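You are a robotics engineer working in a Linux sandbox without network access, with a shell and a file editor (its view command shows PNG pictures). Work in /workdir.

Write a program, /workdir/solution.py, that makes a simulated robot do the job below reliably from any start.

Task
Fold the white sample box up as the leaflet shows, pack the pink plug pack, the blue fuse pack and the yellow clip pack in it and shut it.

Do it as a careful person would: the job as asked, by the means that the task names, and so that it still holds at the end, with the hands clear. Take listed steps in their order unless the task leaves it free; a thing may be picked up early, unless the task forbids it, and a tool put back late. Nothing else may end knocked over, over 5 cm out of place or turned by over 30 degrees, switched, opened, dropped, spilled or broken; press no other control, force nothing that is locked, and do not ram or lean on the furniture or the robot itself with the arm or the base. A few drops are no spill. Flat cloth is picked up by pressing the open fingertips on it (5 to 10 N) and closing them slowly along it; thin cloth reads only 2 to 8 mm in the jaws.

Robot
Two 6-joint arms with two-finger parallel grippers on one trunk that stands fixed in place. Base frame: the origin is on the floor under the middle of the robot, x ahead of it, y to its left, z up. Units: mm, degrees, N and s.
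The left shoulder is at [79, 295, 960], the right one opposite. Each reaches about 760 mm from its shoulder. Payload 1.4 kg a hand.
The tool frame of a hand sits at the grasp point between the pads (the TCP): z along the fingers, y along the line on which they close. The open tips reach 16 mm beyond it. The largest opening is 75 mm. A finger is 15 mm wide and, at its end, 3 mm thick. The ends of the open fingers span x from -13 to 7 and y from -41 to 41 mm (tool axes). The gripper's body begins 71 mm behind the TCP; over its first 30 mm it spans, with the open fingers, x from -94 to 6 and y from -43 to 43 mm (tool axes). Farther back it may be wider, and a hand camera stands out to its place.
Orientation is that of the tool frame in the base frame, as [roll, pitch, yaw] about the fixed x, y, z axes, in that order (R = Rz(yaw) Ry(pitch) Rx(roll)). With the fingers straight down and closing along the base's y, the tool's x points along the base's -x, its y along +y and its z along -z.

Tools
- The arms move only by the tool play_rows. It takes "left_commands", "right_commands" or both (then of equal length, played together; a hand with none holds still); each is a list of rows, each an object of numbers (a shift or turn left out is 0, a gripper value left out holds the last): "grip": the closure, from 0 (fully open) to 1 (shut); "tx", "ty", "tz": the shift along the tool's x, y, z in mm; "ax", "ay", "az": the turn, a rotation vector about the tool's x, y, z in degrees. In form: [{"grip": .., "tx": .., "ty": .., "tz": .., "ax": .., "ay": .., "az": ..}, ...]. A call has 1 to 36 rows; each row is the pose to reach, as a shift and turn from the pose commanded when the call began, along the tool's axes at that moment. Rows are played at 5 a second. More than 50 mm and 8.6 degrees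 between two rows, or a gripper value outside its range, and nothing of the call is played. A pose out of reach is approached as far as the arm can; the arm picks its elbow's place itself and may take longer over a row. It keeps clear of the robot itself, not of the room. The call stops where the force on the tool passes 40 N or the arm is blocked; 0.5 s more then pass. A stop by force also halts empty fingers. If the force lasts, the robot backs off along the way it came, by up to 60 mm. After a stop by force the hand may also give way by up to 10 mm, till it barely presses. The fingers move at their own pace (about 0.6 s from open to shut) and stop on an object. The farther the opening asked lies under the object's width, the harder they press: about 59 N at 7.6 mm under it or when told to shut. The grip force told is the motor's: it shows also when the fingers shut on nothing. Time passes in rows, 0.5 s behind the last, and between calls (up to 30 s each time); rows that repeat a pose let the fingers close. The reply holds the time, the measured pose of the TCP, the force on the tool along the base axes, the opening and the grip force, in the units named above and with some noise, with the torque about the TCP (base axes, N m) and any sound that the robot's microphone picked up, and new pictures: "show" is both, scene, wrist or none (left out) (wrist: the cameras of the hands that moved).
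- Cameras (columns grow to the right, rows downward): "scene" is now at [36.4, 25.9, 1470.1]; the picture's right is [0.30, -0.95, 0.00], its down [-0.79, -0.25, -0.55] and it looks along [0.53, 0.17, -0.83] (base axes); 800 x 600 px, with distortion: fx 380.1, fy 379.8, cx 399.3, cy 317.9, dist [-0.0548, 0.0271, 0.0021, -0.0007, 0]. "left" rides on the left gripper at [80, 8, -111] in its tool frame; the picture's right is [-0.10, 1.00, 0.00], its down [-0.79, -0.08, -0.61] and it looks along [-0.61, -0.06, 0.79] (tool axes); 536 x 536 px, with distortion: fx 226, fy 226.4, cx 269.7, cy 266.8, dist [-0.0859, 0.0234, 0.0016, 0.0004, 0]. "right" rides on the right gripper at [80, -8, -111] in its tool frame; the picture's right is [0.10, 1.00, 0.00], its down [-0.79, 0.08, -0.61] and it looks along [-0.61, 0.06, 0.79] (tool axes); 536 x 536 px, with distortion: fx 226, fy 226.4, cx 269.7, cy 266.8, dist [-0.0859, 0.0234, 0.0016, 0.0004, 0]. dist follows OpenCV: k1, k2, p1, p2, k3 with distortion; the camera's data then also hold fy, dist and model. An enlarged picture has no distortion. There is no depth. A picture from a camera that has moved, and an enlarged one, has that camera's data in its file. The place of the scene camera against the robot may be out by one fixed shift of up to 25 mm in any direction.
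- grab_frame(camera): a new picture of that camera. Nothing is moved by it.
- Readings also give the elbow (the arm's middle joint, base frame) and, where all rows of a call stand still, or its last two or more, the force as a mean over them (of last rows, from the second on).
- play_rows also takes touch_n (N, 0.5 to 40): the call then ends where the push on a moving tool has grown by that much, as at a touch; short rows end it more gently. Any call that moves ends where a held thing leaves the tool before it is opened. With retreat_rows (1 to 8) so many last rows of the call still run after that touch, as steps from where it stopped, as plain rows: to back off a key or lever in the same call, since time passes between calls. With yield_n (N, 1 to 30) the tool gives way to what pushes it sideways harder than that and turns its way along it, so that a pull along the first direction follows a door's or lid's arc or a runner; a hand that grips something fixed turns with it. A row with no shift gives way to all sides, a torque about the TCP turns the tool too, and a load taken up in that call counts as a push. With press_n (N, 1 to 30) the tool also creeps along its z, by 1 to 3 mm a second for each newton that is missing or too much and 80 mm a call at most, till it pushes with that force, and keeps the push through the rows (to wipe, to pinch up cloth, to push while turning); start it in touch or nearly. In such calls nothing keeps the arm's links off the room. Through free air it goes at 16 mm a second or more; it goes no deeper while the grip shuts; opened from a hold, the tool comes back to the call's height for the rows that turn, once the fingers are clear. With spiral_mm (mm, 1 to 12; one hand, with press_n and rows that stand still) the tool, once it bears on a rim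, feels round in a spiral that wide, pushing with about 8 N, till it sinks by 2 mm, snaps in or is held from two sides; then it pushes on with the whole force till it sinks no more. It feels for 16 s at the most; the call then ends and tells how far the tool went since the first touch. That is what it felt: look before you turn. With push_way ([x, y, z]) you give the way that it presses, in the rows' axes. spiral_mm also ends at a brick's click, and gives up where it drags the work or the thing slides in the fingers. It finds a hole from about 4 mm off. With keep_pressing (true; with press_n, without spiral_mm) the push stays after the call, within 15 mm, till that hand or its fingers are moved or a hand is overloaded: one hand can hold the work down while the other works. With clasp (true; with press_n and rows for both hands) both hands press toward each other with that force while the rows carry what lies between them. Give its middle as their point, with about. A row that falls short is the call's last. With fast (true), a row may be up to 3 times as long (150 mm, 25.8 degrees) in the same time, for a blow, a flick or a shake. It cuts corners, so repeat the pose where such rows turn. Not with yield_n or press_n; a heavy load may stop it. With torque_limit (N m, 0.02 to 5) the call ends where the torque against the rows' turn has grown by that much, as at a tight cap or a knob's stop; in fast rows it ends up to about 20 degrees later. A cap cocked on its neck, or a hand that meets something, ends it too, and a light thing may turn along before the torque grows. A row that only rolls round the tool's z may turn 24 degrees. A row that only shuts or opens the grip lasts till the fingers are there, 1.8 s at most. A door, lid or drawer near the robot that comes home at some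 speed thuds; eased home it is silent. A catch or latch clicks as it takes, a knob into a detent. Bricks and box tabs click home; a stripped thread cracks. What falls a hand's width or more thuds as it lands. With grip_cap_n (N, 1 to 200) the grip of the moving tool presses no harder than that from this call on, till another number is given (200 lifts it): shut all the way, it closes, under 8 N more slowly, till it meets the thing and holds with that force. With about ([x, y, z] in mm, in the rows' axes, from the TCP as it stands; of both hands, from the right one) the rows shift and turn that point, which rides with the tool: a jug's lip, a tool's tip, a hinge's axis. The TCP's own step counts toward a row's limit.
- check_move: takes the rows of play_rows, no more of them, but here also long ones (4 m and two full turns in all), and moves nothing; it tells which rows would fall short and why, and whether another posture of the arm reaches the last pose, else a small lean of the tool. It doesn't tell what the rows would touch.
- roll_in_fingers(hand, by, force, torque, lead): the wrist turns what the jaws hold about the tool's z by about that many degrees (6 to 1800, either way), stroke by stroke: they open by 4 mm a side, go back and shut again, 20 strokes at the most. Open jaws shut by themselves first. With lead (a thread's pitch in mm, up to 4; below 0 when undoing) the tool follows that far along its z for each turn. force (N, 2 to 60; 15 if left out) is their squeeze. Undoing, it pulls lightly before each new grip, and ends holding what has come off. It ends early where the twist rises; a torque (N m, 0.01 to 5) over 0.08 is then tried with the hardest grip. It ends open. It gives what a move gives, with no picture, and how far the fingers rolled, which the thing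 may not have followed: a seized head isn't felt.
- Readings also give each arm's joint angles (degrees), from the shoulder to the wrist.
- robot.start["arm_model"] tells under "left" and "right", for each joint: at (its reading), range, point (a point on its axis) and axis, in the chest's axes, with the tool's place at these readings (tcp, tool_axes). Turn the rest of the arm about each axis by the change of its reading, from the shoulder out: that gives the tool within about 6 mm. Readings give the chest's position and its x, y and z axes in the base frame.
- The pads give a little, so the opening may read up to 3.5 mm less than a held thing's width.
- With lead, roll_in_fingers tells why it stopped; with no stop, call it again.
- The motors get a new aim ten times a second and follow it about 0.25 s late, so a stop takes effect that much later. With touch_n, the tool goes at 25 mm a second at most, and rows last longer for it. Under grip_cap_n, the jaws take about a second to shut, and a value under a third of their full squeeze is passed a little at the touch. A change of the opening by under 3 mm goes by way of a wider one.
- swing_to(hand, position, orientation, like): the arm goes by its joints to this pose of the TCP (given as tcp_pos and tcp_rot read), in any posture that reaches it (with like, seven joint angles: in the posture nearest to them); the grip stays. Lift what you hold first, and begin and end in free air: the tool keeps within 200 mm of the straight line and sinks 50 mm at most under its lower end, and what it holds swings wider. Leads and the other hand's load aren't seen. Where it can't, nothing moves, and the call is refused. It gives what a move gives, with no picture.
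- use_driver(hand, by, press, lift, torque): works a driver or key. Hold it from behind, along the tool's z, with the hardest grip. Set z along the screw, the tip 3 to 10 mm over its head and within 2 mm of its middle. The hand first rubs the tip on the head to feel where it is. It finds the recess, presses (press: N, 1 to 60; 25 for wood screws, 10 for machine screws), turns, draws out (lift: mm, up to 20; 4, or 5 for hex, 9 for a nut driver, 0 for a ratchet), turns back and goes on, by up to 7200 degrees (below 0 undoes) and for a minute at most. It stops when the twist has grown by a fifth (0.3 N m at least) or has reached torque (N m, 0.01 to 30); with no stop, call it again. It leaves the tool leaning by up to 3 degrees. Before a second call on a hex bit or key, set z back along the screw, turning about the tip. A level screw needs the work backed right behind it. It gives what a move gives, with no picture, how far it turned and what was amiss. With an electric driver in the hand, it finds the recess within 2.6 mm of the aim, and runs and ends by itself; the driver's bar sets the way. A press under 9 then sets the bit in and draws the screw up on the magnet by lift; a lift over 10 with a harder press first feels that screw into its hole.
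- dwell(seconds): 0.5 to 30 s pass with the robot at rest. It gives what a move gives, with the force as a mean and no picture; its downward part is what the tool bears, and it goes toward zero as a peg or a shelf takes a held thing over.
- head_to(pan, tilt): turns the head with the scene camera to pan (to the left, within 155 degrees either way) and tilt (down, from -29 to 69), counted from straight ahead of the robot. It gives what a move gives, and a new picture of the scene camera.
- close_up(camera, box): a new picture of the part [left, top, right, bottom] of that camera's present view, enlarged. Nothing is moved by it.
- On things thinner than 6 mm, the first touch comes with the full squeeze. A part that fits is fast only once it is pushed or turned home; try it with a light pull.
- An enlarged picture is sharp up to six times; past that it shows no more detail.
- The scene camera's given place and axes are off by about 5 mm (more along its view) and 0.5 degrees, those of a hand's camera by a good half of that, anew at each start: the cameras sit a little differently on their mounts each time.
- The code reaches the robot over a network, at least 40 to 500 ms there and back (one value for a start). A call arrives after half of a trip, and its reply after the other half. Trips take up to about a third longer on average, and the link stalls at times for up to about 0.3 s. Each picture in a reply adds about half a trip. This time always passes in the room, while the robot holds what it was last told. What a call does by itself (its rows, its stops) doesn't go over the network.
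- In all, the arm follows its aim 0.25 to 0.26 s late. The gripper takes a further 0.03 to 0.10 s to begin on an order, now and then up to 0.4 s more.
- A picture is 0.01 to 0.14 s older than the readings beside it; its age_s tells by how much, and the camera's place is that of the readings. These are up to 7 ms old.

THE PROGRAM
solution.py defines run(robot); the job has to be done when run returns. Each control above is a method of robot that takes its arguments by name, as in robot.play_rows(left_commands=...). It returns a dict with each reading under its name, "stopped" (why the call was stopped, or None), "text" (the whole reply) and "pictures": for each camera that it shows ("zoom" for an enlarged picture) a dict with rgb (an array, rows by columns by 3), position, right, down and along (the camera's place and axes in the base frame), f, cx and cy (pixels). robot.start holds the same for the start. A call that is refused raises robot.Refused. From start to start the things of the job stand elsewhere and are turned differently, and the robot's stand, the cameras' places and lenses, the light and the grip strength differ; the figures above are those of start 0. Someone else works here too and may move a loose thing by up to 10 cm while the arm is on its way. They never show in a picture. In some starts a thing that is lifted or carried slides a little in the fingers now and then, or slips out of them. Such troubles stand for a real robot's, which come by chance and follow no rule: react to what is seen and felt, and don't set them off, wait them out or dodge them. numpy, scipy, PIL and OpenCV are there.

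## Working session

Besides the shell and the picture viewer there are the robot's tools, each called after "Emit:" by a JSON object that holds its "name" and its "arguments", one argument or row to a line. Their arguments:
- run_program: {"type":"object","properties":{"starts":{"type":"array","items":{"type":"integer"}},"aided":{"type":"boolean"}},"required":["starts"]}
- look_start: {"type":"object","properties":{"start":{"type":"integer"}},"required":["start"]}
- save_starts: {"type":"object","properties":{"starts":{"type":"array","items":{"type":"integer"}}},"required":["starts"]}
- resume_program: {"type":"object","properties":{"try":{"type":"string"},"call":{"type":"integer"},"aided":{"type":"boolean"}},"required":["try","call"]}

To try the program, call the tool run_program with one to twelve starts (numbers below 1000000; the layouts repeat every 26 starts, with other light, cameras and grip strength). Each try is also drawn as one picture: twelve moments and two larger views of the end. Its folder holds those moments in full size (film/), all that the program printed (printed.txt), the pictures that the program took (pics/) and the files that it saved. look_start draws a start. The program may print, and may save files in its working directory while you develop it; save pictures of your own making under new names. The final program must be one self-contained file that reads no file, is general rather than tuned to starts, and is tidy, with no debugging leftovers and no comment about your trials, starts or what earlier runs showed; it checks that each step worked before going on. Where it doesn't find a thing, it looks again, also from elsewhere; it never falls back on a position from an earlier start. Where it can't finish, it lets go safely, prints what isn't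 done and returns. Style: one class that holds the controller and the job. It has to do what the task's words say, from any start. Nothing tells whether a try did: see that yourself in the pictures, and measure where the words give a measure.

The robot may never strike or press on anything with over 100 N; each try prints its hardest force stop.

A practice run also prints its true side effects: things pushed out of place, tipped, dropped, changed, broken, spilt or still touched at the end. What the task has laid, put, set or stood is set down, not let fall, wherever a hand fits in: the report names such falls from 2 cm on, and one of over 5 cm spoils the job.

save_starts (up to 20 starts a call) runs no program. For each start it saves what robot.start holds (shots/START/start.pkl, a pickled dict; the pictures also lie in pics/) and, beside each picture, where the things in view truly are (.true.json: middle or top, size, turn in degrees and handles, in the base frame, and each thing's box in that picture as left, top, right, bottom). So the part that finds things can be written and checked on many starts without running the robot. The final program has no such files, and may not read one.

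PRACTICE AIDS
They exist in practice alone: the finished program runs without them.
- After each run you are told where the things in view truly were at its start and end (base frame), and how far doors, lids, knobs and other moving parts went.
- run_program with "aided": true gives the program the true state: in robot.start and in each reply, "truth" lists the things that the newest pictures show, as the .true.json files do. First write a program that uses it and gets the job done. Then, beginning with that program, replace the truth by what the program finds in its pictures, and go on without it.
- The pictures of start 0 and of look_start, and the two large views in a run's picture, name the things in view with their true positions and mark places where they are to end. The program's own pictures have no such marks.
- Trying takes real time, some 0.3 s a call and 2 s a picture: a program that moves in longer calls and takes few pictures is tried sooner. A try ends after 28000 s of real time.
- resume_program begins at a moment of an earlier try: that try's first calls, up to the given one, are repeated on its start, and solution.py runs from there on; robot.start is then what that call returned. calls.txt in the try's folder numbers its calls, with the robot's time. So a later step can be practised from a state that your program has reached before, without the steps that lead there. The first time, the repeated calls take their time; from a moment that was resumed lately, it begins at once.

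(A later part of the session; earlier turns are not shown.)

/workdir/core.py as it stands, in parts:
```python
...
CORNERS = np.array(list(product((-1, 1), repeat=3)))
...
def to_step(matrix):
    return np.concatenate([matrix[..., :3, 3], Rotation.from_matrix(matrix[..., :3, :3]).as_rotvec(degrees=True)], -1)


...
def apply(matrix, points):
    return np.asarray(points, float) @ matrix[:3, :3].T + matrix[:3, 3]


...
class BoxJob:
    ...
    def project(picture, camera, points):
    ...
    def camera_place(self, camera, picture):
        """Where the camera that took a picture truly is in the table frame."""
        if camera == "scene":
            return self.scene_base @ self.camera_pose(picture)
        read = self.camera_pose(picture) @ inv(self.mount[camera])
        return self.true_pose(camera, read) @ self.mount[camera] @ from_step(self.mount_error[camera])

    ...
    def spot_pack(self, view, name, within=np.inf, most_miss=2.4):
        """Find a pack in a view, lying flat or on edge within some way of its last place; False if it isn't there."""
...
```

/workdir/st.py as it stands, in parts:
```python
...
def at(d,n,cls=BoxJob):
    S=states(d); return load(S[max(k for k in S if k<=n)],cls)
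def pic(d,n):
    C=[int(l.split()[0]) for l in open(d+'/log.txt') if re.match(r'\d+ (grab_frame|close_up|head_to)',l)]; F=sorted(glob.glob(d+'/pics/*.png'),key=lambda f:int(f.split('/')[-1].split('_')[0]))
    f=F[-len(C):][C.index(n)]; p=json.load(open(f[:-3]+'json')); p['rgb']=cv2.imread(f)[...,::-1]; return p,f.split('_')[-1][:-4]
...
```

```bash
cd /workdir && cat > ff.py <<'E'
import sys,glob,re,numpy as np
for d in sorted(glob.glob('runs/'+sys.argv[1])):
    L=open(d+'/log.txt').read()
    if 'way lid' not in L: continue
    rest=re.findall(r'LOOK.* flap=(\d+)/?(\d*)',L.split('way lid')[0])[-1]
    tilt=re.findall(r"way lid \('right.* (-?\d+)\n",L)[1]
    a=re.split(r'follow left \[12\. +0\. +-8\. +0\. +0\. +15\.\]|follow left \[12 +0 +-8 +0 +0 +15\]',L)
    for s in a[1:2+(len(sys.argv)>2)*9]:
        s=s.split('follow left')[0]; out=[]
        for m in re.finditer(r'# (\d+) +r \[ *(\S+) +(\S+) +(\S+) *\] F \[ *(\S+) +(\S+) +(\S+) *\] w(\d+)(.*)',s):
            g={k:float(v) for k,v in re.findall(r'(\w+)=(-?\d+)',m[9])}
            if not {'lid','flap'}<=set(g): continue
            b=g.get('back',87); l=g['lid']; f=g['flap']
            t=61.5+np.exp(1j*np.radians([90,b,b+l,b+l+f]))@[1.5,43.2,112.9,34.4-1.5j]
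            if t.imag<60 and (t.imag>30 or not out or out[-1][0]>30): out.append((t.imag,'(%.0f,%.0f)r%.0f f%.0f c%.0f@%.0f'%(float(m[3]),float(m[4]),180-b-l,f,t.real+53.3,t.imag)))
        print(d[5:8]+d[14:],'t'+tilt,'rest',rest[1] or rest[0],' | '.join(o for _,o in out[:7]),'END',g.get('lid'))
E
python3 ff.py '07[78]_*'; grep -h 'LOOK' runs/07[78]*/log.txt | grep 'back=8' | sed 's/.*back/back/' | tr '\n' '|'
```

```text
07730 t32 rest 51 (-38,76)r21 f91 c-2@53 | (-38,76)r21 f92 c-1@53 | (-38,68)r17 f96 c1@44 | (-39,63)r14 f97 c2@38 | (-43,63)r14 f92 c-0@39 | (-45,64)r14 f92 c-0@39 | (-42,64)r14 f92 c-0@39 END 81.0
07760 t8 rest 55 (-34,73)r22 f103 c6@53 | (-35,68)r19 f104 c7@47 | (-39,61)r16 f100 c4@42 | (-41,60)r15 f92 c-0@41 | (-42,60)r14 f92 c-0@39 | (-41,60)r13 f92 c-0@37 | (-39,59)r13 f92 c-0@37 END 80.0
07778 t32 rest 53 (-35,79)r24 f104 c6@57 | (-34,79)r25 f104 c6@59 | (-34,79)r25 f105 c7@59 | (-35,78)r24 f105 c6@57 | (-37,72)r21 f104 c5@51 | (-38,70)r20 f104 c5@49 | (-41,62)r15 f99 c2@40 END 96.0
07779 t28 rest 53 (-37,77)r22 f91 c-1@55 | (-37,75)r21 f92 c-0@53 | (-38,69)r18 f95 c1@46 | (-40,62)r15 f95 c1@40 | (-45,62)r14 f92 c-0@39 | (-46,63)r13 f92 c-0@37 | (-46,60)r11 f92 c0@32 END 94.0
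07780 t8 rest 54 (-35,75)r23 f94 c3@57 | (-36,67)r18 f96 c3@46 | (-37,60)r14 f95 c1@38 | (-44,60)r13 f92 c-0@37 | (-46,54)r10 f91 c-0@30 | (-45,54)r9 f91 c0@28 END 94.0
07781 t28 rest 57 (-36,78)r22 f94 c0@55 | (-36,75)r21 f94 c0@53 | (-38,68)r17 f96 c1@44 | (-39,62)r14 f96 c1@38 | (-44,64)r15 f93 c0@40 | (-51,58)r10 f91 c-0@30 | (-49,57)r9 f91 c0@28 END 94.0
07784 t28 rest 51 (-36,76)r21 f92 c-0@53 | (-37,70)r18 f95 c1@46 | (-40,64)r16 f93 c0@43 | (-44,65)r15 f92 c-0@41 | (-45,65)r14 f92 c-0@39 | (-44,60)r11 f92 c0@32 | (-45,54)r8 f91 c0@26 END 96.0
07785 t8 rest 53 (-34,74)r21 f99 c3@52 | (-35,67)r17 f101 c4@44 | (-38,62)r14 f98 c2@38 | (-39,62)r14 f94 c-1@38 | (-42,61)r14 f94 c0@38 | (-41,61)r13 f94 c0@36 | (-41,60)r13 f93 c-0@36 END 93.0
07787 t24 rest 52 (-38,76)r22 f89 c-1@56 | (-38,76)r22 f89 c-1@56 | (-37,76)r22 f90 c-0@55 | (-37,75)r22 f90 c-0@55 | (-37,70)r19 f95 c2@48 | (-37,69)r19 f95 c2@48 | (-39,63)r16 f96 c3@42 END 94.0
07789 t32 rest 48 (-36,81)r24 f101 c3@57 | (-37,76)r21 f102 c3@51 | (-38,70)r18 f103 c4@45 | (-40,62)r14 f102 c3@38 | (-46,63)r14 f94 c0@38 | (-49,58)r9 f92 c-0@28 END 96.0
07790 t32 rest 51 (-37,79)r23 f91 c-1@57 | (-37,78)r22 f92 c-1@55 | (-37,77)r22 f92 c-1@55 | (-37,76)r21 f92 c-1@53 | (-38,74)r21 f95 c1@52 | (-37,72)r19 f96 c1@48 | (-38,70)r18 f96 c1@46 END 96.0
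078104 t32 rest 55 (-39,67)r19 f108 c6@47 | (-42,61)r16 f103 c3@42 | (-43,58)r13 f96 c-1@36 | (-43,56)r11 f94 c-0@32 | (-43,56)r11 f94 c-0@32 | (-44,57)r10 f94 c0@30 | (-44,56)r10 f93 c-1@30 END 91.0
078105 t28 rest 50 (-37,78)r22 f90 c-2@56 | (-37,75)r21 f92 c-1@53 | (-38,68)r17 f94 c-0@44 | (-40,63)r15 f94 c-0@40 | (-42,63)r15 f92 c-0@41 | (-49,60)r11 f92 c0@32 | (-47,58)r10 f91 c-0@30 END 96.0
078106 t12 rest 53 (-37,74)r20 f93 c-1@51 | (-36,73)r20 f94 c0@51 | (-36,73)r20 f94 c0@51 | (-36,73)r20 f96 c1@50 | (-35,70)r19 f101 c4@48 | (-35,68)r18 f101 c4@46 | (-36,68)r17 f101 c4@44 END 94.0
078107 t24 rest 52 (-33,77)r22 f98 c3@54 | (-34,74)r21 f98 c2@52 | (-34,74)r21 f98 c2@52 | (-34,75)r21 f96 c1@52 | (-37,70)r19 f94 c-0@49 | (-39,67)r17 f93 c-1@45 | (-46,67)r17 f88 c-2@46 END 73.0
078108 t32 rest 54 (-38,77)r22 f93 c-1@55 | (-37,68)r18 f99 c2@46 | (-39,62)r15 f99 c2@40 | (-44,62)r14 f93 c-1@38 | (-48,63)r14 f93 c0@38 | (-47,58)r11 f92 c0@32 | (-47,56)r9 f91 c0@28 END 94.0
078110 t24 rest 55 (-35,75)r23 f106 c7@55 | (-35,72)r22 f110 c10@53 | (-34,72)r22 f110 c10@53 | (-35,72)r22 f110 c10@53 | (-35,72)r22 f109 c9@53 | (-39,65)r18 f107 c7@45 | (-45,59)r12 f94 c-0@34 END 92.0
078111 t8 rest 53 (-36,72)r20 f97 c1@50 | (-36,72)r20 f97 c1@50 | (-35,74)r20 f97 c1@50 | (-34,66)r17 f106 c6@43 | (-34,66)r17 f106 c6@43 | (-35,67)r17 f104 c5@43 | (-38,61)r14 f100 c3@38 END 94.0
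078112 t8 rest 54 (-36,73)r21 f97 c2@52 | (-36,66)r17 f101 c4@44 | (-38,60)r14 f100 c4@38 | (-41,59)r14 f93 c0@38 | (-44,54)r10 f92 c0@30 | (-43,54)r9 f91 c0@28 END 93.0
078113 t32 rest 55 (-35,77)r23 f95 c1@57 | (-35,76)r22 f96 c1@54 | (-35,76)r22 f96 c1@54 | (-35,76)r22 f95 c1@54 | (-38,70)r19 f93 c-1@49 | (-40,67)r17 f92 c-1@45 | (-46,68)r18 f90 c-2@47 END 72.0
078114 t12 rest 54 (-37,74)r21 f91 c-0@53 | (-36,73)r21 f92 c1@53 | (-36,73)r21 f92 c1@53 | (-36,73)r21 f94 c2@53 | (-35,68)r18 f102 c6@45 | (-35,68)r18 f102 c6@45 | (-39,61)r14 f97 c3@38 END 96.0
078115 t28 rest 51 (-36,77)r22 f96 c1@54 | (-36,76)r21 f97 c2@52 | (-37,68)r17 f99 c3@44 | (-39,64)r15 f97 c2@40 | (-46,63)r14 f92 c-0@39 | (-51,62)r12 f92 c-0@34 | (-48,60)r11 f92 c0@32 END 94.0
back=86/86 lid=81/81 |back=87/87 lid=97/93 |back=87/86 lid=79/80 |back=87/87 lid=91/92 |back=88/87 lid=92/94 NBE=104/90 |back=88/87 lid=93/94 |back=89/87 lid=94/94 |back=89/87 lid=96/96 NFE=98/90 |back=89/87 lid=98/94 NFE=98/90 |back=89/87 lid=94/96 |back=88/87 lid=94/96 NFE=104/90 |back=87/87 lid=95/91 NFE=100/90 |back=88/87 lid=98/96 |back=88/87 lid=94/94 |back=87/87 lid=93/94 |back=87/87 lid=98/92 NFE=102/90 |back=87/87 lid=96/94 |back=88/87 lid=94/93 |back=88/87 lid=96/96 NFE=100/90 |back=87/87 lid=93/94 NBE=98/89 |
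```

```bash
cd /workdir && for r in 077_start30 077_start60 078_start113; do echo $r; awk '/follow left \[12\.? +0\.? +-8/{n++} n==1' runs/$r/log.txt | grep '^#' | sed 's/^# //; s/\[ */[/g; s/  */ /g; s/\. / /g; s/\.\]/]/g; s/back=/b/; s/lid=/l/; s/flap=/f/' | awk '/LOOK/{print; exit} 1' | tail -19 | cut -c1-90 | paste - - ; done; python3 ff.py '07[78]_start[136][013]*' all | grep '07730\|07760\|078113'
```

```text
077_start30
737 r [7.7 -38.4 67.6] F [1 -4 2] w27 b87 l76 f96 NW=99 	739 r [7.7 -39.4 62.6] F [1 -2 2] w27 b87 l79 f97 NW=99 
741 r [9.7 -43.3 63 ] F [-2 -0 1] w30 b86 l80 f92 NW=99 	743 r [9.1 -44.6 64 ] F [-3 -1 3] w35 b86 l80 f92 NW=99 
745 r [9.4 -41.8 63.6] F [0 1 1] w35 b86 l80 f92 NW=99 	747 r [9.8 -38.9 62.8] F [1 1 4] w35 b86 l80 f92 FW=100 
749 r [11 -38.1 61.7] F [2 1 4] w35 b86 l81 f92 FW=100 	751 r [10.1 -36.5 63.7] F [-3 -2 7] w35 b86 l81 f92 FW=100 
753 r [8.5 -36.7 62.8] F [-2 -2 14] w34 b86 l82 f92 FW=100 	755 r [11.3 -34.4 68.2] F [-3 -2 1] w34 b86 l81 f92 FW=100 
757 r [6.5 -37.6 82.6] F [-2 -2 0] w34 b86 l81 f92 NW=102 	 follow left [30 100 -12 0 0 0]
759 l [4.6 72.9 5.2] F [2 -1 0] w0 b86 l81 f92 NW=102 	761 l [5.8 91 8.7] F [1 -1 0] w0 b86 l81 f92 NW=102 
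763 l [6 91.1 100.6] F [1 -1 -0] w0 b86 l81 f92 NW=102 FW=99 	768 glance 0.40 [-1.8 -28.6 -0.7]
768 glance 0.40 [-1.8 -28.6 -0.7]	768 glance 0.40 [-1.6 -28.6 -0.7]
769 LOOK t1415/1947/214 0.49 0.54 0.4 c0.42 [-59.4 -5.3 3.2] b86/86 l81/81 	
077_start60
681 r [11 -41.9 60.2] F [-1 -3 4] w34 b86 l80 f92 NW=97 FW=100 	683 r [10.6 -40.8 60 ] F [-1 -2 4] w34 b86 l81 f92 NW=97 FW=100 
685 r [10.3 -39.4 58.7] F [2 -3 6] w34 b86 l81 f92 NW=97 FW=100 	687 r [10.4 -38 57.9] F [2 -3 8] w34 b86 l81 f92 NW=97 FW=100 
689 r [9.4 -37.3 60.6] F [-0 -4 13] w34 b86 l81 f92 NW=97 FW=100 	691 r [8.6 -38.1 61.5] F [1 -4 19] w33 b86 l82 f92 NW=99 FW=100 
693 r [9.3 -35.8 64.1] F [-2 -4 5] w33 b86 l81 f92 NW=100 FW=100 	695 r [7.3 -38.6 80.2] F [-2 -2 -0] w34 b86 l80 f92 NW=100 FW=100 
 follow left [30 100 -12 0 0 0]	697 l [8.5 72.4 6.9] F [0 1 -1] w0 b86 l80 f92 NW=98 FW=100 
699 l [6.9 73 5.3] F [0 0 -0] w0 b86 l80 f92 NW=98 FW=100 	701 l [3.3 93.5 6.2] F [-0 -0 -0] w0 b86 l80 f92 NW=98 FW=100 
703 l [2.3 93.7 6.7] F [-1 0 -0] w0 b86 l80 f92 NW=98 FW=100 	705 l [6.7 91.2 9.7] F [0 -1 0] w0 b86 l80 f92 NW=98 FW=100 
707 l [6.5 91.9 100.6] F [-0 0 -1] w0 b86 l80 f92 NW=98 FW=100 	712 glance 0.54 [3.8 -1.9 3.6]
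712 glance 0.44 [3.8 -2.4 3.3]	712 glance 0.43 [3.8 1.5 3.8]
713 LOOK t1437/1959/181 0.51 0.53 0.54 c0.46 [-55.8 -2.4 10.4] b87/86 l79/80 	
078_start113
790 r [14 -43.8 68.4] F [1 1 4] w34 b85 l78 f88 NW=96 FW=94 	792 r [14.1 -41.8 68.1] F [3 1 5] w34 b85 l78 f88 NW=96 FW=94 
794 r [13.9 -40.7 67.4] F [2 0 5] w34 b85 l78 f88 NW=96 FW=94 	796 r [14 -32.2 66.8] F [-2 -1 8] w34 b85 l78 f88 NW=96 FW=93 
798 r [11.8 -31.6 65.7] F [-2 -1 16] w34 b85 l78 f88 NW=95 FW=93 	800 r [14.7 -31.9 72.7] F [2 1 3] w33 b85 l78 f88 NW=95 FW=93 
802 r [8.6 -37.5 83.5] F [-4 -2 0] w33 b86 l72 f56 NW=95 FW=93 	 follow left [30 100 -12 0 0 0]
804 l [2.5 74.5 3.9] F [-0 1 -1] w0 b86 l72 f56 NW=95 FW=93 	806 l [7.3 72.5 7.4] F [-2 1 0] w0 b86 l72 f56 NW=95 FW=93 
808 l [6.6 73.7 6.7] F [-3 1 1] w0 b86 l72 f56 NW=95 FW=93 	810 l [6.4 72.8 6.5] F [0 0 1] w0 b86 l72 f56 NW=95 FW=93 
812 l [3.1 92.8 5.1] F [1 -0 -1] w0 b86 l72 f56 NW=95 FW=93 	814 l [4.2 92.4 6.3] F [-1 -1 0] w0 b86 l72 f56 NW=95 FW=93 
816 l [5.3 91.2 101.1] F [1 -0 -0] w0 b86 l72 f56 NW=95 FW=93 	820 glance 0.17 [-29.5 17.9 -3 ]
820 glance 0.18 [15.2 -8.7 6.2]	820 glance 0.16 [-25.3 19.3 -8 ]
821 LOOK t1524/2106/223 0.69 0.18 c-0.05 [-76.1 -28.6 -15.8] b47/50 l48/44 f87/56 	
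07730 t32 rest 51 (-38,76)r21 f91 c-2@53 | (-38,76)r21 f92 c-1@53 | (-38,68)r17 f96 c1@44 | (-39,63)r14 f97 c2@38 | (-43,63)r14 f92 c-0@39 | (-45,64)r14 f92 c-0@39 | (-42,64)r14 f92 c-0@39 END 81.0
07760 t8 rest 55 (-34,73)r22 f103 c6@53 | (-35,68)r19 f104 c7@47 | (-39,61)r16 f100 c4@42 | (-41,60)r15 f92 c-0@41 | (-42,60)r14 f92 c-0@39 | (-41,60)r13 f92 c-0@37 | (-39,59)r13 f92 c-0@37 END 80.0
078113 t32 rest 55 (-35,77)r23 f95 c1@57 | (-35,76)r22 f96 c1@54 | (-35,76)r22 f96 c1@54 | (-35,76)r22 f95 c1@54 | (-38,70)r19 f93 c-1@49 | (-40,67)r17 f92 c-1@45 | (-46,68)r18 f90 c-2@47 END 72.0
078113 t32 rest 55 (-46,66)r13 f59 c-17@46 | (-45,67)r13 f58 c-18@47 | (-45,67)r13 f58 c-18@47 | (-28,73)r20 f105 c8@49 | (-25,75)r21 f114 c13@51 | (-28,72)r19 f112 c12@47 | (-30,71)r21 f105 c8@51 END 96.0
```

```bash
cd /workdir && cat > pk.py <<'E'
import sys,glob,re,numpy as np
for d in sorted(glob.glob('runs/'+sys.argv[1])):
    L=open(d+'/log.txt').read()
    if 'way lid' not in L: continue
    o=[]
    for n in ('pink','blue','yell'):
        c=re.findall(r'carry %s.* (left|right) (\d+) lean (\d+) \[(.*)\]'%n,L)[-1]; g=np.array(c[3].split(),float)
        p=np.array(re.findall(r'pack %s +\(array\(\[(.*?)\]'%n,L)[-1].split(','),float)
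        e=p-g; e[2]=(e[2]+90)%180-90
        o.append('%s%s L%2s (%3.0f %3.0f) e %4.1f %4.1f %4.1f'%(c[0][0],c[1],c[2],*g[:2],*e))
    print('%-7s'%(d[5:8]+d[14:]),' | '.join(o))
E
python3 pk.py '07[78]_*'; sed -n 1,60p src/15_room.py
```

```text
07730   l36 L31 (-25  23) e -6.4  3.9 -0.1 | l50 L25 (-26 -23) e -4.6  2.2 -0.9 | l55 L18 ( 36   3) e -3.8  2.1 -0.4
07760   r36 L 7 (-25  23) e -4.2 -3.2 -0.6 | r50 L 7 (-26 -23) e -3.6 -4.4  1.2 | r40 L 9 ( 36   3) e -4.3 -2.5  0.1
07778   l36 L37 ( 25  23) e -4.3  0.9 -0.3 | l30 L42 ( 26 -23) e -21.1  1.6 -2.5 | r55 L31 (-36   3) e -1.4  6.3 -1.2
07779   l36 L 7 ( 25 -23) e -1.5  0.4 -0.1 | l30 L37 ( 26  23) e -10.4  2.2  0.7 | l40 L 9 (-36  -3) e -1.4  1.8  0.2
07780   r36 L 7 (-25  23) e -1.7 -2.2 -0.3 | r50 L 7 (-26 -23) e -2.7  1.1 -2.1 | r55 L18 ( 36   3) e -1.5  0.2  0.4
07781   r36 L25 (-25  23) e  2.0 -1.7  0.3 | l50 L25 (-26 -23) e -4.3  2.6 -5.5 | r55 L42 ( 36   3) e -2.9 -2.4 -3.9
07784   l36 L 9 (-25  23) e  0.6  0.2  0.0 | r50 L24 (-26 -23) e  0.4 -4.1 -0.8 | l55 L18 ( 36   3) e  0.6  2.8  0.3
07785   r36 L 7 (-25  23) e -2.4 -4.4  0.2 | l50 L25 (-26 -23) e -3.8  1.7  1.5 | r40 L14 ( 36   3) e -2.8 -3.0  0.2
07787   r36 L19 (-25  23) e -1.1 -3.3 -0.3 | r50 L18 (-26 -23) e -5.2 -8.6 -0.5 | r55 L36 ( 36   3) e -1.2 -2.9 -0.1
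07789   l36 L 7 (-25  23) e -1.2  1.4  0.3 | l30 L24 (-26 -23) e -6.1  4.2  0.2 | l55 L24 ( 36   3) e -7.7  2.6 -3.0
07790   l36 L 7 (-25  23) e  0.5 -0.3  0.5 | l50 L31 (-26 -23) e -2.6  3.0 -0.9 | l55 L25 ( 36   3) e -0.5  2.3  0.0
078104  l36 L 7 ( 25 -23) e -3.0  1.0  0.6 | l30 L42 ( 26  23) e -18.4 -1.1  0.9 | l55 L 6 (-36  -3) e  1.0  1.9  2.2
078105  l36 L14 ( 25  23) e  3.9  3.2  1.2 | l50 L18 ( 26 -23) e -3.0  1.4 -0.8 | r55 L25 (-36   3) e -5.1 -3.0  0.4
078106  r36 L 9 (-25  23) e -3.8 -5.6 -0.6 | r50 L18 (-26 -23) e -3.4 -8.4  1.1 | r40 L19 ( 36   3) e -2.8 10.7 -1.5
078107  r36 L19 (-25  23) e  1.2 -1.9  0.0 | l50 L25 (-26 -23) e -2.9  3.8  1.4 | r55 L36 ( 36   3) e -2.0 -1.8 -2.2
078108  l36 L31 (-25  23) e -4.9  1.9 -0.6 | l50 L25 (-26 -23) e -4.7  5.7  0.7 | l55 L18 ( 36   3) e -5.3  3.1 -0.3
078110  l36 L42 ( 25  23) e -1.4  1.0 -0.8 | r50 L18 ( 26 -23) e -1.5 -1.4  1.6 | l55 L 0 (-36   3) e  1.8  0.1  1.0
078111  l36 L42 ( 25  23) e  3.0  1.1  0.4 | r30 L19 ( 26 -23) e -3.5 -2.9  0.4 | r55 L 6 (-36   3) e -1.1 -2.4  0.1
078112  r36 L 7 (-25  23) e  3.0 -2.8  0.2 | r50 L 0 (-26 -23) e -0.6 -0.2  1.0 | r55 L37 ( 36   3) e -2.7 -2.9 -2.2
078113  l36 L19 (-25  23) e -2.4  1.4 -1.3 | l50 L25 (-26 -23) e -4.8 -0.5  0.2 | r55 L42 ( 36   3) e  4.4 -0.8 -0.5
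078114  l36 L 7 (-25  23) e -5.8  1.3  0.5 | l50 L 7 (-26 -23) e -4.9 -6.2  2.0 | l55 L36 ( 36   3) e -13.3  2.1 -2.8
078115  l36 L14 (-25  23) e -3.4  2.2 -0.6 | l30 L25 (-26 -23) e -3.5  3.0 -0.1 | l55 L24 ( 36   3) e -7.5  1.7 -2.9
    # ---------------------------------------------------------------- keeping clear

    @staticmethod
    def finger_balls(opening):
        """Balls (x, y, z, radius in the tool frame) that fill the two fingers."""
        balls = []
        for back in (1.4, 5, 10, 16, 23, 31, 40, 50, 61, 74):
            radius = np.interp(back, (0, 28, 55, 75), (1.35, 3.3, 8.5, 12))
            edge = np.interp(back, (0, 61, 72), (-6, -66, -92))
            for x in np.linspace(7 - radius, edge + radius, 3 + int(back / 14)):
                balls += [(x, s * (opening / 2 + radius), 16 - back, radius) for s in (-1, 1)]
        return np.array(balls)

    def bulk(self, hand, tools, opening):
        """Centres and radii of balls that fill a hand and its forearm, for tool poses in the box frame."""
        balls = [(x, y, -86, 17) for x in (-79, -56, -32, -9) for y in (-28, 0, 28)]
        balls += [(-44, 0, -115, 31), (-44, 0, -140, 31), (-44, 0, -166, 36), (88, 9 if hand == "left" else -9, -122, 20)]
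        balls = np.vstack([self.finger_balls(opening), balls, [(x, 0, -128, 11) for x in range(-5, 70, 17)]])
        centres = moved_by(tools, balls[:, :3])
        q = np.radians(self.inverse(hand, inv(self.arm_base[hand]) @ self.box @ tools))[..., None, :]
        upper, fore, wrist = q[..., 1], q[..., 1] + q[..., 2] - np.radians(ELBOW_BEND), q[..., 1:4].sum(-1)
        along, down, out, radii = np.array([(1, 1, 45, 36), (1, 0.5, 35, 32), (1, 0, 0, 46), (0.8, 0, 0, 46), (0.6, 0, 0, 48),
                                            (0.4, 0, 0, 52), (0.2, 0, 0, 60), (0, 0, 0, 70)]).T
        reach = (SHOULDER_OUT + UPPER_ARM * np.sin(upper) + along * FOREARM * np.sin(fore)
                 + down * WRIST_LINK * np.sin(wrist) - out * np.cos(wrist))
        up = (UPPER_ARM * np.cos(upper) + along * FOREARM * np.cos(fore)
              + down * WRIST_LINK * np.cos(wrist) + out * np.sin(wrist))
        arm = self.shoulder[hand] + np.stack([reach * np.cos(q[..., 0]), reach * np.sin(q[..., 0]), up], -1)
        return np.concatenate([centres, apply(inv(self.box) @ self.arm_base[hand], arm)], -2), np.r_[balls[:, 3], radii]

    @staticmethod
    def gap(one, other):
        """The least distance between two sets of balls; the first may hold many poses."""
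        (a, ra), (b, rb) = one, other
        squares = (a ** 2).sum(-1)[..., None] + (b ** 2).sum(-1) - 2 * a @ b.T
        return (np.sqrt(np.maximum(squares, 0)) - rb - ra[:, None]).min((-1, -2))

    def panel_pose(self, name, angles=None):
        """What takes a panel from the flat blank to its place in the box frame.

        The rim's angle is the mean of its two creases', which give way by turns as it is rolled over.
        """
        parent, point, axis, _ = PANELS[name]
        if parent is None:
            return pose()
        crease = pose([*point, CARD / 2], turn("z", np.degrees(np.arctan2(axis[1], axis[0]))))
        angle = {**self.angle, **(angles or {})}["rim" if name == "inner" else name]
        angle += {"rim": 1, "inner": -1}.get(name, 0) * np.interp(angle, (0, 15, 33, 57), (0, -5, 17, 0))
        return self.panel_pose(parent, angles) @ crease @ pose(rotation=turn("x", angle)) @ inv(crease)

    def box_points(self, angles=None):
        """Points along the edges of all panels, in the box frame."""
        return np.vstack([apply(self.panel_pose(n, angles), self.rim_points(tuple(p[3]), 8.0)[0]) for n, p in PANELS.items()])

    def pack_gap(self, points, names=PACKS):
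        """How far points of the box frame are from the nearest of some packs."""
        gaps = [norm(np.maximum(abs(apply(inv(place) @ self.box, points)) - size / 2, 0), axis=-1)
                for name, (place, size) in self.packs.items() if name in names]
        return np.min(gaps + [np.full(points.shape[:-1], np.inf)], 0)
```

```bash
cd /workdir && for r in 078_start104 078_start114; do awk '/carry pink/{f=1} /way lid/{f=0} f' runs/$r/log.txt | grep '^#' | sed 's/^# //; s/\[ */[/g; s/  */ /g; s/\. / /g; s/\.\]/]/g; s/array//g' | cut -c1-70 | paste - - - | expand -t 66 | sed 's/   */ | /g'; done; cat lk.py; ls runs/078_start104/pics | tail -5
```

```text
 carry pink plug pack left 36 lean 7 [25 -23 0] | 506 l [83.3 -191.5 61.5] F [-4 3 -0] w75 | 507 pack pink 20 (([91.6, -192.3, 70.4]), ([62, 36, 19]))
508 l [88.4 -193 29.4] F [-3 0 0] w57 | 509 l [91.1 -195.5 6 ] F [-1 1 2] w54 | 510 l [91.5 -195.4 5.5] F [1 -1 0] w36 
511 l [23.2 -23.9 65.1] F [1 -0 -1] w36 | 512 glance 0.74 [-0.6 0 0.2] | 513 l [22.9 -23.5 65.1] F [0 -0 -0] w36 
514 l [22 -23 34.1] F [1 -0 -0] w36 | 515 l [18.8 -22.7 6 ] F [-1 -1 3] w36 | 516 l [18.6 -23.2 6.4] F [2 -0 1] w36 
517 l [18 -23.6 60.6] F [-2 0 0] w45 | 519 LOOK t1392/1685/176 0.87 [-73.5 -113.4 3.6] | 520 pack pink (([22 , -22 , 0.6]), ([62, 36, 19]))
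520 pack blue (([234.9, -138.4, 7.6]), ([50, 30, 18])) | 520 pack yell (([207.8, -74.2, -47.4]), ([55, 40, 19])) | 521 pack blue (([234.9, -138.5, 7.5]), ([50, 30, 18]))
521 pack yell (([207.5, -74.3, -47.3]), ([55, 40, 19])) | carry blue fuse pack left 30 lean 42 [26 23 0] | 522 l [200.6 -142.4 50.8] F [1 -1 0] w75 
523 pack blue 20 (([246.1, -138.6, 7.9]), ([50, 30, 18])) | 524 l [231.8 -139.5 31.1] F [2 -1 -1] w51 | 525 l [233.4 -142.1 26 ] F [-5 2 0] w48 
526 l [235 -138.8 27.4] F [0 -1 1] w48 | 527 l [230.9 -137.7 21.1] F [-2 0 1] w48 | 528 l [232.6 -138.1 26.9] F [1 -1 -1] w48 
529 l [251.4 -139.6 12.5] F [-5 1 0] w48 | 530 l [251.2 -138.4 11.7] F [-2 1 0] w30 | 531 l [29 21.7 69.5] F [1 -0 -0] w30 
532 glance 0.75 [0.5 0 0.2] | 533 l [28.8 22 69.2] F [1 -0 -0] w30 | 534 l [30.5 23.2 37.3] F [-1 -1 1] w30 
535 l [22.3 21.5 8.9] F [-2 -1 4] w30 | 536 l [23 21.2 10 ] F [-1 -0 -1] w30 | 537 l [21.9 22.1 63.4] F [-0 1 -1] w39 
539 LOOK t1433/1732/180 0.87 [-73.3 -113.1 3.6] | 540 pack blue (([7.6, 21.9, 0.9]), ([50, 30, 18])) | 540 pack yell (([207.5, -74.6, -47.5]), ([55, 40, 19]))
541 pack yell (([207.2, -74.6, -47.4]), ([55, 40, 19])) | carry yellow clip pack left 55 lean 37 [-36 -3 -90] | 542 l [180.8 -94.8 54.9] F [0 0 2] w74 
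543 pack yell 20 (([212.2, -71.5, -46.3]), ([55, 40, 19])) | 544 l [203.1 -79 29.4] F [-2 0 0] w74 | 545 l [214.7 -71.4 11.8] F [-2 0 0] w74 
546 l [218 -71.2 11.3] F [-1 -0 1] w55 | 547 l [-32.5 -6 70.2] F [2 -0 -1] w55 | 548 glance 0.67 [-1.2 -0.5 0.2]
549 l [-32.8 -5.4 70.1] F [1 -1 -0] w55 | 550 l [-34 -3.3 68.6] F [1 -1 -1] w55 | 551 l [-33.9 -3.5 36.1] F [0 1 -0] w55 
552 l [-38 -2.6 10.2] F [0 1 4] w55 | 553 l [-36 -2.2 10.9] F [0 -0 -0] w55 | 554 l [-36.7 -2.7 65.9] F [-1 1 -0] w64 
556 LOOK t1471/1770/183 0.8 [-74.1 -113.2 3.5] | 557 pack yell (([-44 , -2.3, -91.1]), ([55, 40, 19])) | carry yellow clip pack left 55 lean 6 [-36 -3 -90]
558 l [-50.5 -3.5 61.9] F [-0 -0 1] w75 | 559 pack yell 20 (([-45.8, -3.1, -92.1]), ([55, 40, 19])) | 560 l [-48.2 -3.7 31 ] F [-0 -0 1] w66 
561 l [-49.7 -3.1 30.3] F [1 -0 -1] w66 | 562 l [-46.6 -2.7 8 ] F [0 0 -0] w66 | 563 l [-47.6 -2.7 6.1] F [-0 -0 1] w54 
564 l [-37.5 -3.5 64.1] F [-1 -0 0] w54 | 565 glance 0.81 [-0.7 0 0.4] | 566 l [-37.5 -3.4 64.1] F [-1 0 -0] w54 
567 l [-37.8 -3.4 31.2] F [1 -0 1] w54 | 568 l [-39.2 -3.4 20.9] F [-2 -0 12] w54 | 569 l [-39 -3.2 22.3] F [-1 -0 2] w54 
570 l [-39.3 -4.2 75.4] F [-0 1 -2] w64 | 572 LOOK t1505/1806/185 0.84 [-74.1 -113.2 3.5] | 573 pack yell (([-35 , -1.1, -87.8]), ([55, 40, 19]))
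 carry pink plug pack left 36 lean 7 [-25 23 180] | 494 l [10.4 -235.4 63.5] F [1 -2 -1] w75 | 495 pack pink 20 (([10.6, -243.1, 27.4]), ([62, 36, 19]))
496 l [11.9 -241.2 31.1] F [2 -2 0] w54 | 497 l [12.3 -242.9 7.8] F [1 -1 1] w54 | 498 l [12.3 -242.3 6 ] F [-0 0 0] w36 
499 l [-28.6 25.1 64.3] F [1 -2 -1] w36 | 500 glance 0.59 [0 1.2 0.3] | 501 l [-28.4 25.6 64 ] F [1 -1 -0] w36 
502 l [-29.1 24.9 65.8] F [-1 1 0] w36 | 503 l [-27.3 24.6 66 ] F [-2 1 -0] w36 | 504 l [-27.8 23.6 33.3] F [-1 1 1] w36 
505 l [-31.3 24.7 6.4] F [0 1 1] w36 | 506 l [-31.3 25 6.5] F [1 0 2] w36 | 507 l [-32.9 26.8 60 ] F [-0 1 0] w45 
509 LOOK t1168/1459/150 0.67 [-17.3 2.5 1.5] | 510 pack pink (([-30.8, 24.3, -179.5]), ([62, 36, 19])) | 510 pack blue (([82.7, -230.1, -81.9]), ([50, 30, 18]))
510 pack yell (([143.9, -194.9, -85.9]), ([55, 40, 19])) | 511 pack blue (([82.1, -229.8, -82.3]), ([50, 30, 18])) | 511 pack yell (([144 , -195 , -86.1]), ([55, 40, 19]))
 carry blue fuse pack right 50 lean 14 [-26 -23 0] | 512 r [72.3 -236.1 61 ] F [1 1 0] w75 | 513 pack blue 20 (([81.7, -230.6, -83.2]), ([50, 30, 18]))
514 r [74.6 -233.3 29.5] F [-1 -0 1] w68 | 515 r [74.6 -233.7 29.6] F [1 -0 0] w68 | 516 r [76.8 -233 30.4] F [-1 -0 0] w68 
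517 r [82.4 -230.2 7.6] F [-1 0 -0] w68 | 518 r [84.2 -229.3 7.6] F [-0 -0 0] w50 | 519 r [17 -111 62] F [2 1 -0] w20 
520 r [19.3 -110.9 10.5] F [-1 0 1] w0 | 520 ASTRAY Astray the right hand was stopped | 523 LOOK t1197/1492/155 0.68 [-17.3 2.5 1.5] 
524 pack blue (([30.4, -141.7, -47.2]), ([50, 30, 18])) | 524 pack yell (([144 , -195 , -86.1]), ([55, 40, 19])) | carry blue fuse pack left 50 lean 7 [-26 -23 180]
526 l [27 -136.3 61.7] F [1 0 0] w75 | 527 pack blue 20 (([29.7, -144.4, -49 ]), ([50, 30, 18])) | 528 l [28.8 -140 29.8] F [-0 -1 0] w68 
529 l [29.6 -141.6 28 ] F [2 -1 -0] w68 | 530 l [28.6 -140.1 28.2] F [-0 1 -0] w68 | 531 l [29.7 -141.3 29.5] F [-0 0 -1] w68 
532 l [33.6 -145.6 7.9] F [-0 -1 0] w68 | 533 l [33 -145.8 5.9] F [0 -0 1] w51 | 535 l [-27.4 -26.5 64.9] F [3 -1 -1] w51 
536 glance 0.57 [-1.8 -6.7 0.1] | 537 l [-26.8 -25.8 66.4] F [-1 1 1] w51 | 538 l [-26.2 -26.2 33.7] F [1 -0 -1] w51 
539 l [-30 -22.9 7 ] F [-1 -0 2] w51 | 540 l [-30.6 -23.6 7.3] F [1 -0 2] w51 | 541 l [-28.1 -23.2 63.7] F [-0 -0 -1] w58 
543 LOOK t1242/1531/158 0.66 [-17.9 2.3 1.4] | 544 pack blue (([-30.9, -29.2, -178 ]), ([50, 30, 18])) | 544 pack yell (([144.9, -194.7, -86 ]), ([55, 40, 19]))
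545 pack yell (([144.5, -194.6, -86 ]), ([55, 40, 19])) | carry yellow clip pack left 55 lean 36 [36 3 -90] | 546 l [112.4 -199.2 54.6] F [0 -0 2] w75 
547 l [114.2 -198.3 52 ] F [0 -0 0] w75 | 548 pack yell 20 (([153.1, -197.2, -86 ]), ([55, 40, 19])) | 549 l [141.9 -195.1 26.8] F [-3 2 1] w75 
550 l [143.1 -197.4 26.3] F [-1 2 -0] w75 | 551 l [142.3 -198.5 23.5] F [-2 1 0] w75 | 552 l [139.8 -197.6 21.6] F [-3 2 0] w75 
553 l [142.8 -196.6 26.6] F [3 -2 0] w75 | 554 l [141.6 -199 26.7] F [-0 -0 1] w75 | 555 l [154 -197 9.2] F [-0 -1 1] w75 
556 l [156.2 -197.5 8.5] F [-1 1 1] w54 | 557 l [37.8 2.3 65.1] F [2 -1 -1] w54 | 558 glance 0.44 [2 0 -0.1]
559 l [37.3 2.5 65.4] F [0 -0 -0] w54 | 560 l [35.7 3.2 31.7] F [0 -0 1] w54 | 561 l [36.1 4.4 31.2] F [-1 -0 -1] w54 
562 l [38.6 3.2 32.8] F [-0 1 -1] w54 | 563 l [32.9 5.8 7.6] F [-3 1 7] w54 | 564 l [32.9 5.2 7.7] F [0 -0 2] w54 
565 l [32.5 6.5 63.2] F [1 -0 -1] w64 | 568 LOOK t1282/1575/162 0.66 0.59 [-17.9 2.3 1.4] | 569 pack yell (([22.7, 5.1, -92.8]), ([55, 40, 19]))
from st import *
def looks(d):
    g=open(d+'/looks.pkl','rb'); o=[]
    try:
        while True: o.append(pickle.load(g))
    except (EOFError,pickle.UnpicklingError): return o
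def picsof(d):
    C=[int(l.split()[0]) for l in open(d+'/log.txt') if re.match(r'\d+ (grab_frame|close_up|head_to)',l)]
    K={int(l.split()[0]):l.split()[1] for l in open(d+'/log.txt') if re.match(r'\d+ ',l)}
    F=sorted(glob.glob(d+'/pics/*.png'),key=lambda f:int(f.split('/')[-1].split('_')[0]))
    return dict(zip(C,F[-len(C):])),K
814_zoom.png
815_zoom.json
815_zoom.png
817_scene.json
817_scene.png
```

```bash
cd /workdir && cat st.py; cat mont.py | head -20; sed -n 1,60p src/20_see.py | grep -n "def "; grep -n "def hand_view" -A12 src/*.py
```

```text
import glob
open('/workdir/core.py','w').write(''.join(open(p).read() for p in sorted(glob.glob('/workdir/src/[0-8]*.py'))))
from core import *
import pickle,re,json,time,sys
np.set_printoptions(precision=1,suppress=True,linewidth=200)
def short(n): return ''.join(w[0] for w in n.split()).upper() if ' ' in n else n
def states(d):
    g=open(d+'/states.pkl','rb'); o={}
    try:
        while True:
            k,s=pickle.load(g); o[k]=s
    except (EOFError,pickle.UnpicklingError): return o
def load(s,cls=BoxJob):
    j=cls.__new__(cls); j.__dict__.update(pickle.loads(s) if isinstance(s,bytes) else s); j.reading=j.saved_reading; return j
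def at(d,n,cls=BoxJob):
    S=states(d); return load(S[max(k for k in S if k<=n)],cls)
def pic(d,n):
    C=[int(l.split()[0]) for l in open(d+'/log.txt') if re.match(r'\d+ (grab_frame|close_up|head_to)',l)]; F=sorted(glob.glob(d+'/pics/*.png'),key=lambda f:int(f.split('/')[-1].split('_')[0]))
    f=F[-len(C):][C.index(n)]; p=json.load(open(f[:-3]+'json')); p['rgb']=cv2.imread(f)[...,::-1]; return p,f.split('_')[-1][:-4]
def draw(j,view,f=None,span=1.5):
    im=np.ascontiguousarray(view[0]['rgb'][...,::-1]); P=j.box_edges(view,span)[0]
    for u in j.project(view[0],view[1],apply(j.box,P.mean(1))): cv2.circle(im,(int(u[0]*16),int(u[1]*16)),20,(0,0,255),-1,cv2.LINE_AA,4)
    if f: cv2.imwrite(f,im)
    return im
import sys
from PIL import Image, ImageDraw
def mont(files,out,cols=4,w=400,crop=None,labels=None):
    ims=[Image.open(f).convert('RGB') for f in files]
    if crop: ims=[i.crop(crop) for i in ims]
    ims=[i.resize((w,int(i.height*w/i.width)),Image.LANCZOS) for i in ims]
    h=max(i.height for i in ims)
    rows=(len(ims)+cols-1)//cols
    M=Image.new('RGB',(w*cols,h*rows))
    for k,i in enumerate(ims):
        d=ImageDraw.Draw(i); t=(labels[k] if labels else files[k])[-40:]
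        d.rectangle([0,0,6*len(t)+4,12],fill='black'); d.text((2,0),t,fill='yellow')
        M.paste(i,((k%cols)*w,(k//cols)*h))
    M.save(out)
if __name__=='__main__':
    mont(sys.argv[4:],sys.argv[1],int(sys.argv[2]),int(sys.argv[3]))
4:    def camera_pose(picture):
9:    def project(picture, camera, points):
21:    def whiteness(picture, blur):
25:    def sample(image, pixels):
28:    def top_view(self, picture, camera, image, xs, ys, height):
34:    def camera_place(self, camera, picture):
41:    def enlarge(self, points, camera="scene"):
52:    def hand_view(self, hand):
60:    def blank_mask(xs, ys, yaw=0.0):
src/20_see.py:52:    def hand_view(self, hand):
src/20_see.py-53-        """A picture of a hand's camera, and that camera in the table frame."""
src/20_see.py-54-        picture = {**self.robot.grab_frame(camera=hand)["pictures"][hand], "on hand": True}
src/20_see.py-55-        return picture, self.camera_place(hand, picture)
src/20_see.py-56-
src/20_see.py-57-    # ---------------------------------------------------------------- finding the flat blank
src/20_see.py-58-
src/20_see.py-59-    @staticmethod
src/20_see.py-60-    def blank_mask(xs, ys, yaw=0.0):
src/20_see.py-61-        """Which cells of a grid the flat blank covers."""
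src/20_see.py-62-        mask = np.zeros((len(ys), len(xs)), np.uint8)
src/20_see.py-63-        for _, _, _, outline in PANELS.values():
src/20_see.py-64-            corners = (np.array(outline) @ turn("z", yaw)[:2, :2].T - [xs[0], ys[0]]) / (xs[1] - xs[0])
```

```bash
cd /workdir && cat > pv.py <<'E'
from lk import *
ims=[]
for d,n,name in [('078_start104',523,'blue fuse pack'),('078_start114',548,'yellow clip pack'),('078_start104',507,'pink plug pack')]:
    d='runs/'+d; j=at(d,n-1); p,c=pic(d,n); p['on hand']=True
    for k in ('position','right','down','along','dist'): p[k]=np.array(p[k])
    v=(p,j.camera_place(c,p)); im=cv2.resize(np.ascontiguousarray(p['rgb'][...,::-1]),None,fx=3,fy=3,interpolation=cv2.INTER_CUBIC)
    for col in ((0,255,0),(0,0,255)):
        pl,sz=j.packs[name]; u=j.project(p,v[1],apply(pl,CORNERS*sz/2))*3+1
        for a in range(8):
            for b in range(a):
                if bin(a^b).count('1')==1: cv2.line(im,tuple(u[a].astype(int)),tuple(u[b].astype(int)),col,1,cv2.LINE_AA)
        j.spot_pack(v,name,20)
    m=u.mean(0).astype(int); ims.append(im[m[1]-200:m[1]+200,m[0]-220:m[0]+220]); print(apply(inv(j.box),v[1][:3,3]),to_step(inv(j.box)@pl))
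cv2.imwrite('/tmp/pv.png',np.hstack(ims))
E
python3 pv.py
```

```text
[  52.8 -151.2   89.1] [ 246.1 -138.6    9.     0.     0.     7.9]
[ -28.4 -201.5  106.6] [ 153.1 -197.2    9.5    0.     0.   -86. ]
[  33.4 -263.1  186. ] [  91.6 -192.3    9.5    0.     0.    70.4]
```

View /tmp/pv.png

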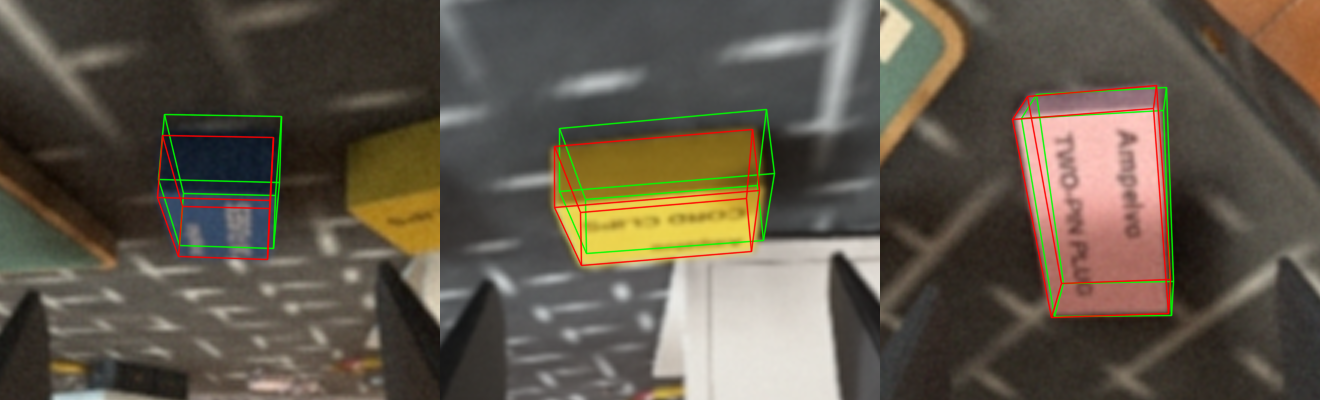

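```bash
cd /workdir && cat > fg.py <<'E'
import sys,glob,re,numpy as np
R=[]
for d in sorted(glob.glob('runs/'+sys.argv[1])):
    L=open(d+'/log.txt').read()
    if 'way lid' not in L: continue
    try:
        tilt=int(re.findall(r"way lid \('right.* (-?\d+)\n",L)[1]); tl=int(re.findall(r"way lid \('left.* (-?\d+)\n",L)[1])
        a=re.split(r'follow left \[12\.? +0\.? +-8\.? +0\.? +0\.? +15\.?\]',L); s=a[1].split('follow left')[0]
    except IndexError: continue
    l=np.array(re.findall(r'# \d+ +l \[ *(\S+) +(\S+) +(\S+) *\]',s)[-1],float)
    P=[]
    for m in re.finditer(r'# (\d+) +r \[ *(\S+) +(\S+) +(\S+) *\] F \[ *(\S+) +(\S+) +(\S+) *\] w27(.*)',s):
        g={k:float(v) for k,v in re.findall(r'(\w+)=(-?\d+)',m[8])}
        if not {'lid','flap'}<=set(g): continue
        b=g.get('back',87); t=61.5+np.exp(1j*np.radians([90,b,b+g['lid'],b+g['lid']+g['flap']]))@[1.5,43.2,112.9,34.4-1.5j]
        P.append((abs(t.imag-46),t.real+53.3,float(m[3]),float(m[4]),g['flap'],b,t.imag))
    if not P: continue
    p=min(P); R.append((p[1],tilt,tl,l[1],p[2],p[3]-p[6]*.75,p[5],l[2])); print(d[5:8]+d[14:],'c%.1f t%d tl%d ly%.1f ry%.1f rz%.1f b%d lz%.1f'%R[-1])
R=np.array(R); X=np.c_[R[:,1:6]-R[:,1:6].mean(0),np.ones(len(R))]; k=np.linalg.lstsq(X,R[:,0],rcond=None)[0]; print(k.round(2),(X@k-R[:,0]).std(),R.std(0).round(1),R.mean(0).round(1))
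X=X[:,[0,1,2,5]]; k=np.linalg.lstsq(X,R[:,0],rcond=None)[0]; print(k.round(2),(X@k-R[:,0]).std())
E
python3 fg.py '07[678]_*'
```

```text
07652 c7.2 t32 tl-20 ly74.3 ry-36.9 rz34.5 b90 lz-0.3
07654 c6.1 t8 tl-8 ly78.0 ry-35.0 rz33.4 b85 lz0.7
07656 c4.9 t32 tl4 ly74.3 ry-35.7 rz34.2 b89 lz-1.7
07657 c0.5 t32 tl-8 ly75.4 ry-38.2 rz34.7 b87 lz-0.7
07659 c3.0 t12 tl-8 ly75.0 ry-35.4 rz33.3 b86 lz-0.1
07661 c1.5 t28 tl-8 ly75.4 ry-38.4 rz32.7 b88 lz-1.8
07662 c5.0 t8 tl-8 ly76.1 ry-35.5 rz33.2 b88 lz0.5
07730 c1.1 t32 tl-8 ly75.6 ry-38.4 rz34.5 b87 lz-0.7
07778 c5.1 t32 tl-8 ly73.9 ry-37.6 rz33.2 b88 lz-1.4
07779 c1.2 t28 tl-8 ly77.0 ry-37.8 rz33.9 b86 lz-1.2
07780 c2.6 t8 tl-8 ly78.2 ry-35.7 rz32.5 b85 lz0.3
07781 c1.1 t28 tl-8 ly76.2 ry-37.7 rz35.2 b87 lz-1.3
07785 c4.0 t8 tl-8 ly75.5 ry-35.2 rz34.2 b87 lz-0.1
07787 c2.0 t24 tl-8 ly75.2 ry-37.2 rz32.7 b85 lz-1.9
07789 c3.7 t32 tl-8 ly75.0 ry-37.7 rz36.2 b89 lz1.5
07790 c1.1 t32 tl-8 ly75.5 ry-37.6 rz35.3 b87 lz-1.6
078104 c6.0 t32 tl-24 ly74.5 ry-39.2 rz31.9 b90 lz-0.6
078106 c4.0 t12 tl-8 ly76.3 ry-35.2 rz34.3 b87 lz0.4
078107 c-0.7 t24 tl-8 ly76.6 ry-39.2 rz33.2 b87 lz-1.8
078108 c2.1 t32 tl-8 ly76.4 ry-37.4 rz33.5 b88 lz-1.2
078110 c6.8 t24 tl-16 ly74.6 ry-38.8 rz31.2 b88 lz-1.6
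078111 c5.0 t8 tl-8 ly74.8 ry-34.8 rz34.3 b88 lz-0.3
078112 c4.0 t8 tl-8 ly75.7 ry-35.9 rz33.1 b87 lz-1.8
078113 c-1.3 t32 tl-8 ly76.0 ry-40.3 rz33.1 b87 lz-2.4
078114 c6.1 t12 tl-8 ly76.3 ry-35.0 rz34.2 b85 lz0.5
078115 c2.8 t28 tl-8 ly76.2 ry-37.0 rz35.3 b87 lz0.8
[ 0.1  -0.25 -0.54  1.69 -0.64  3.27] 1.127176077147356 [ 2.3 10.   4.7  1.   1.5  1.1  1.4  1. ] [  3.3  22.6  -8.9  75.7 -37.   33.8  87.2  -0.7]
[-0.13 -0.16 -1.07  3.27] 1.670631105651956
```

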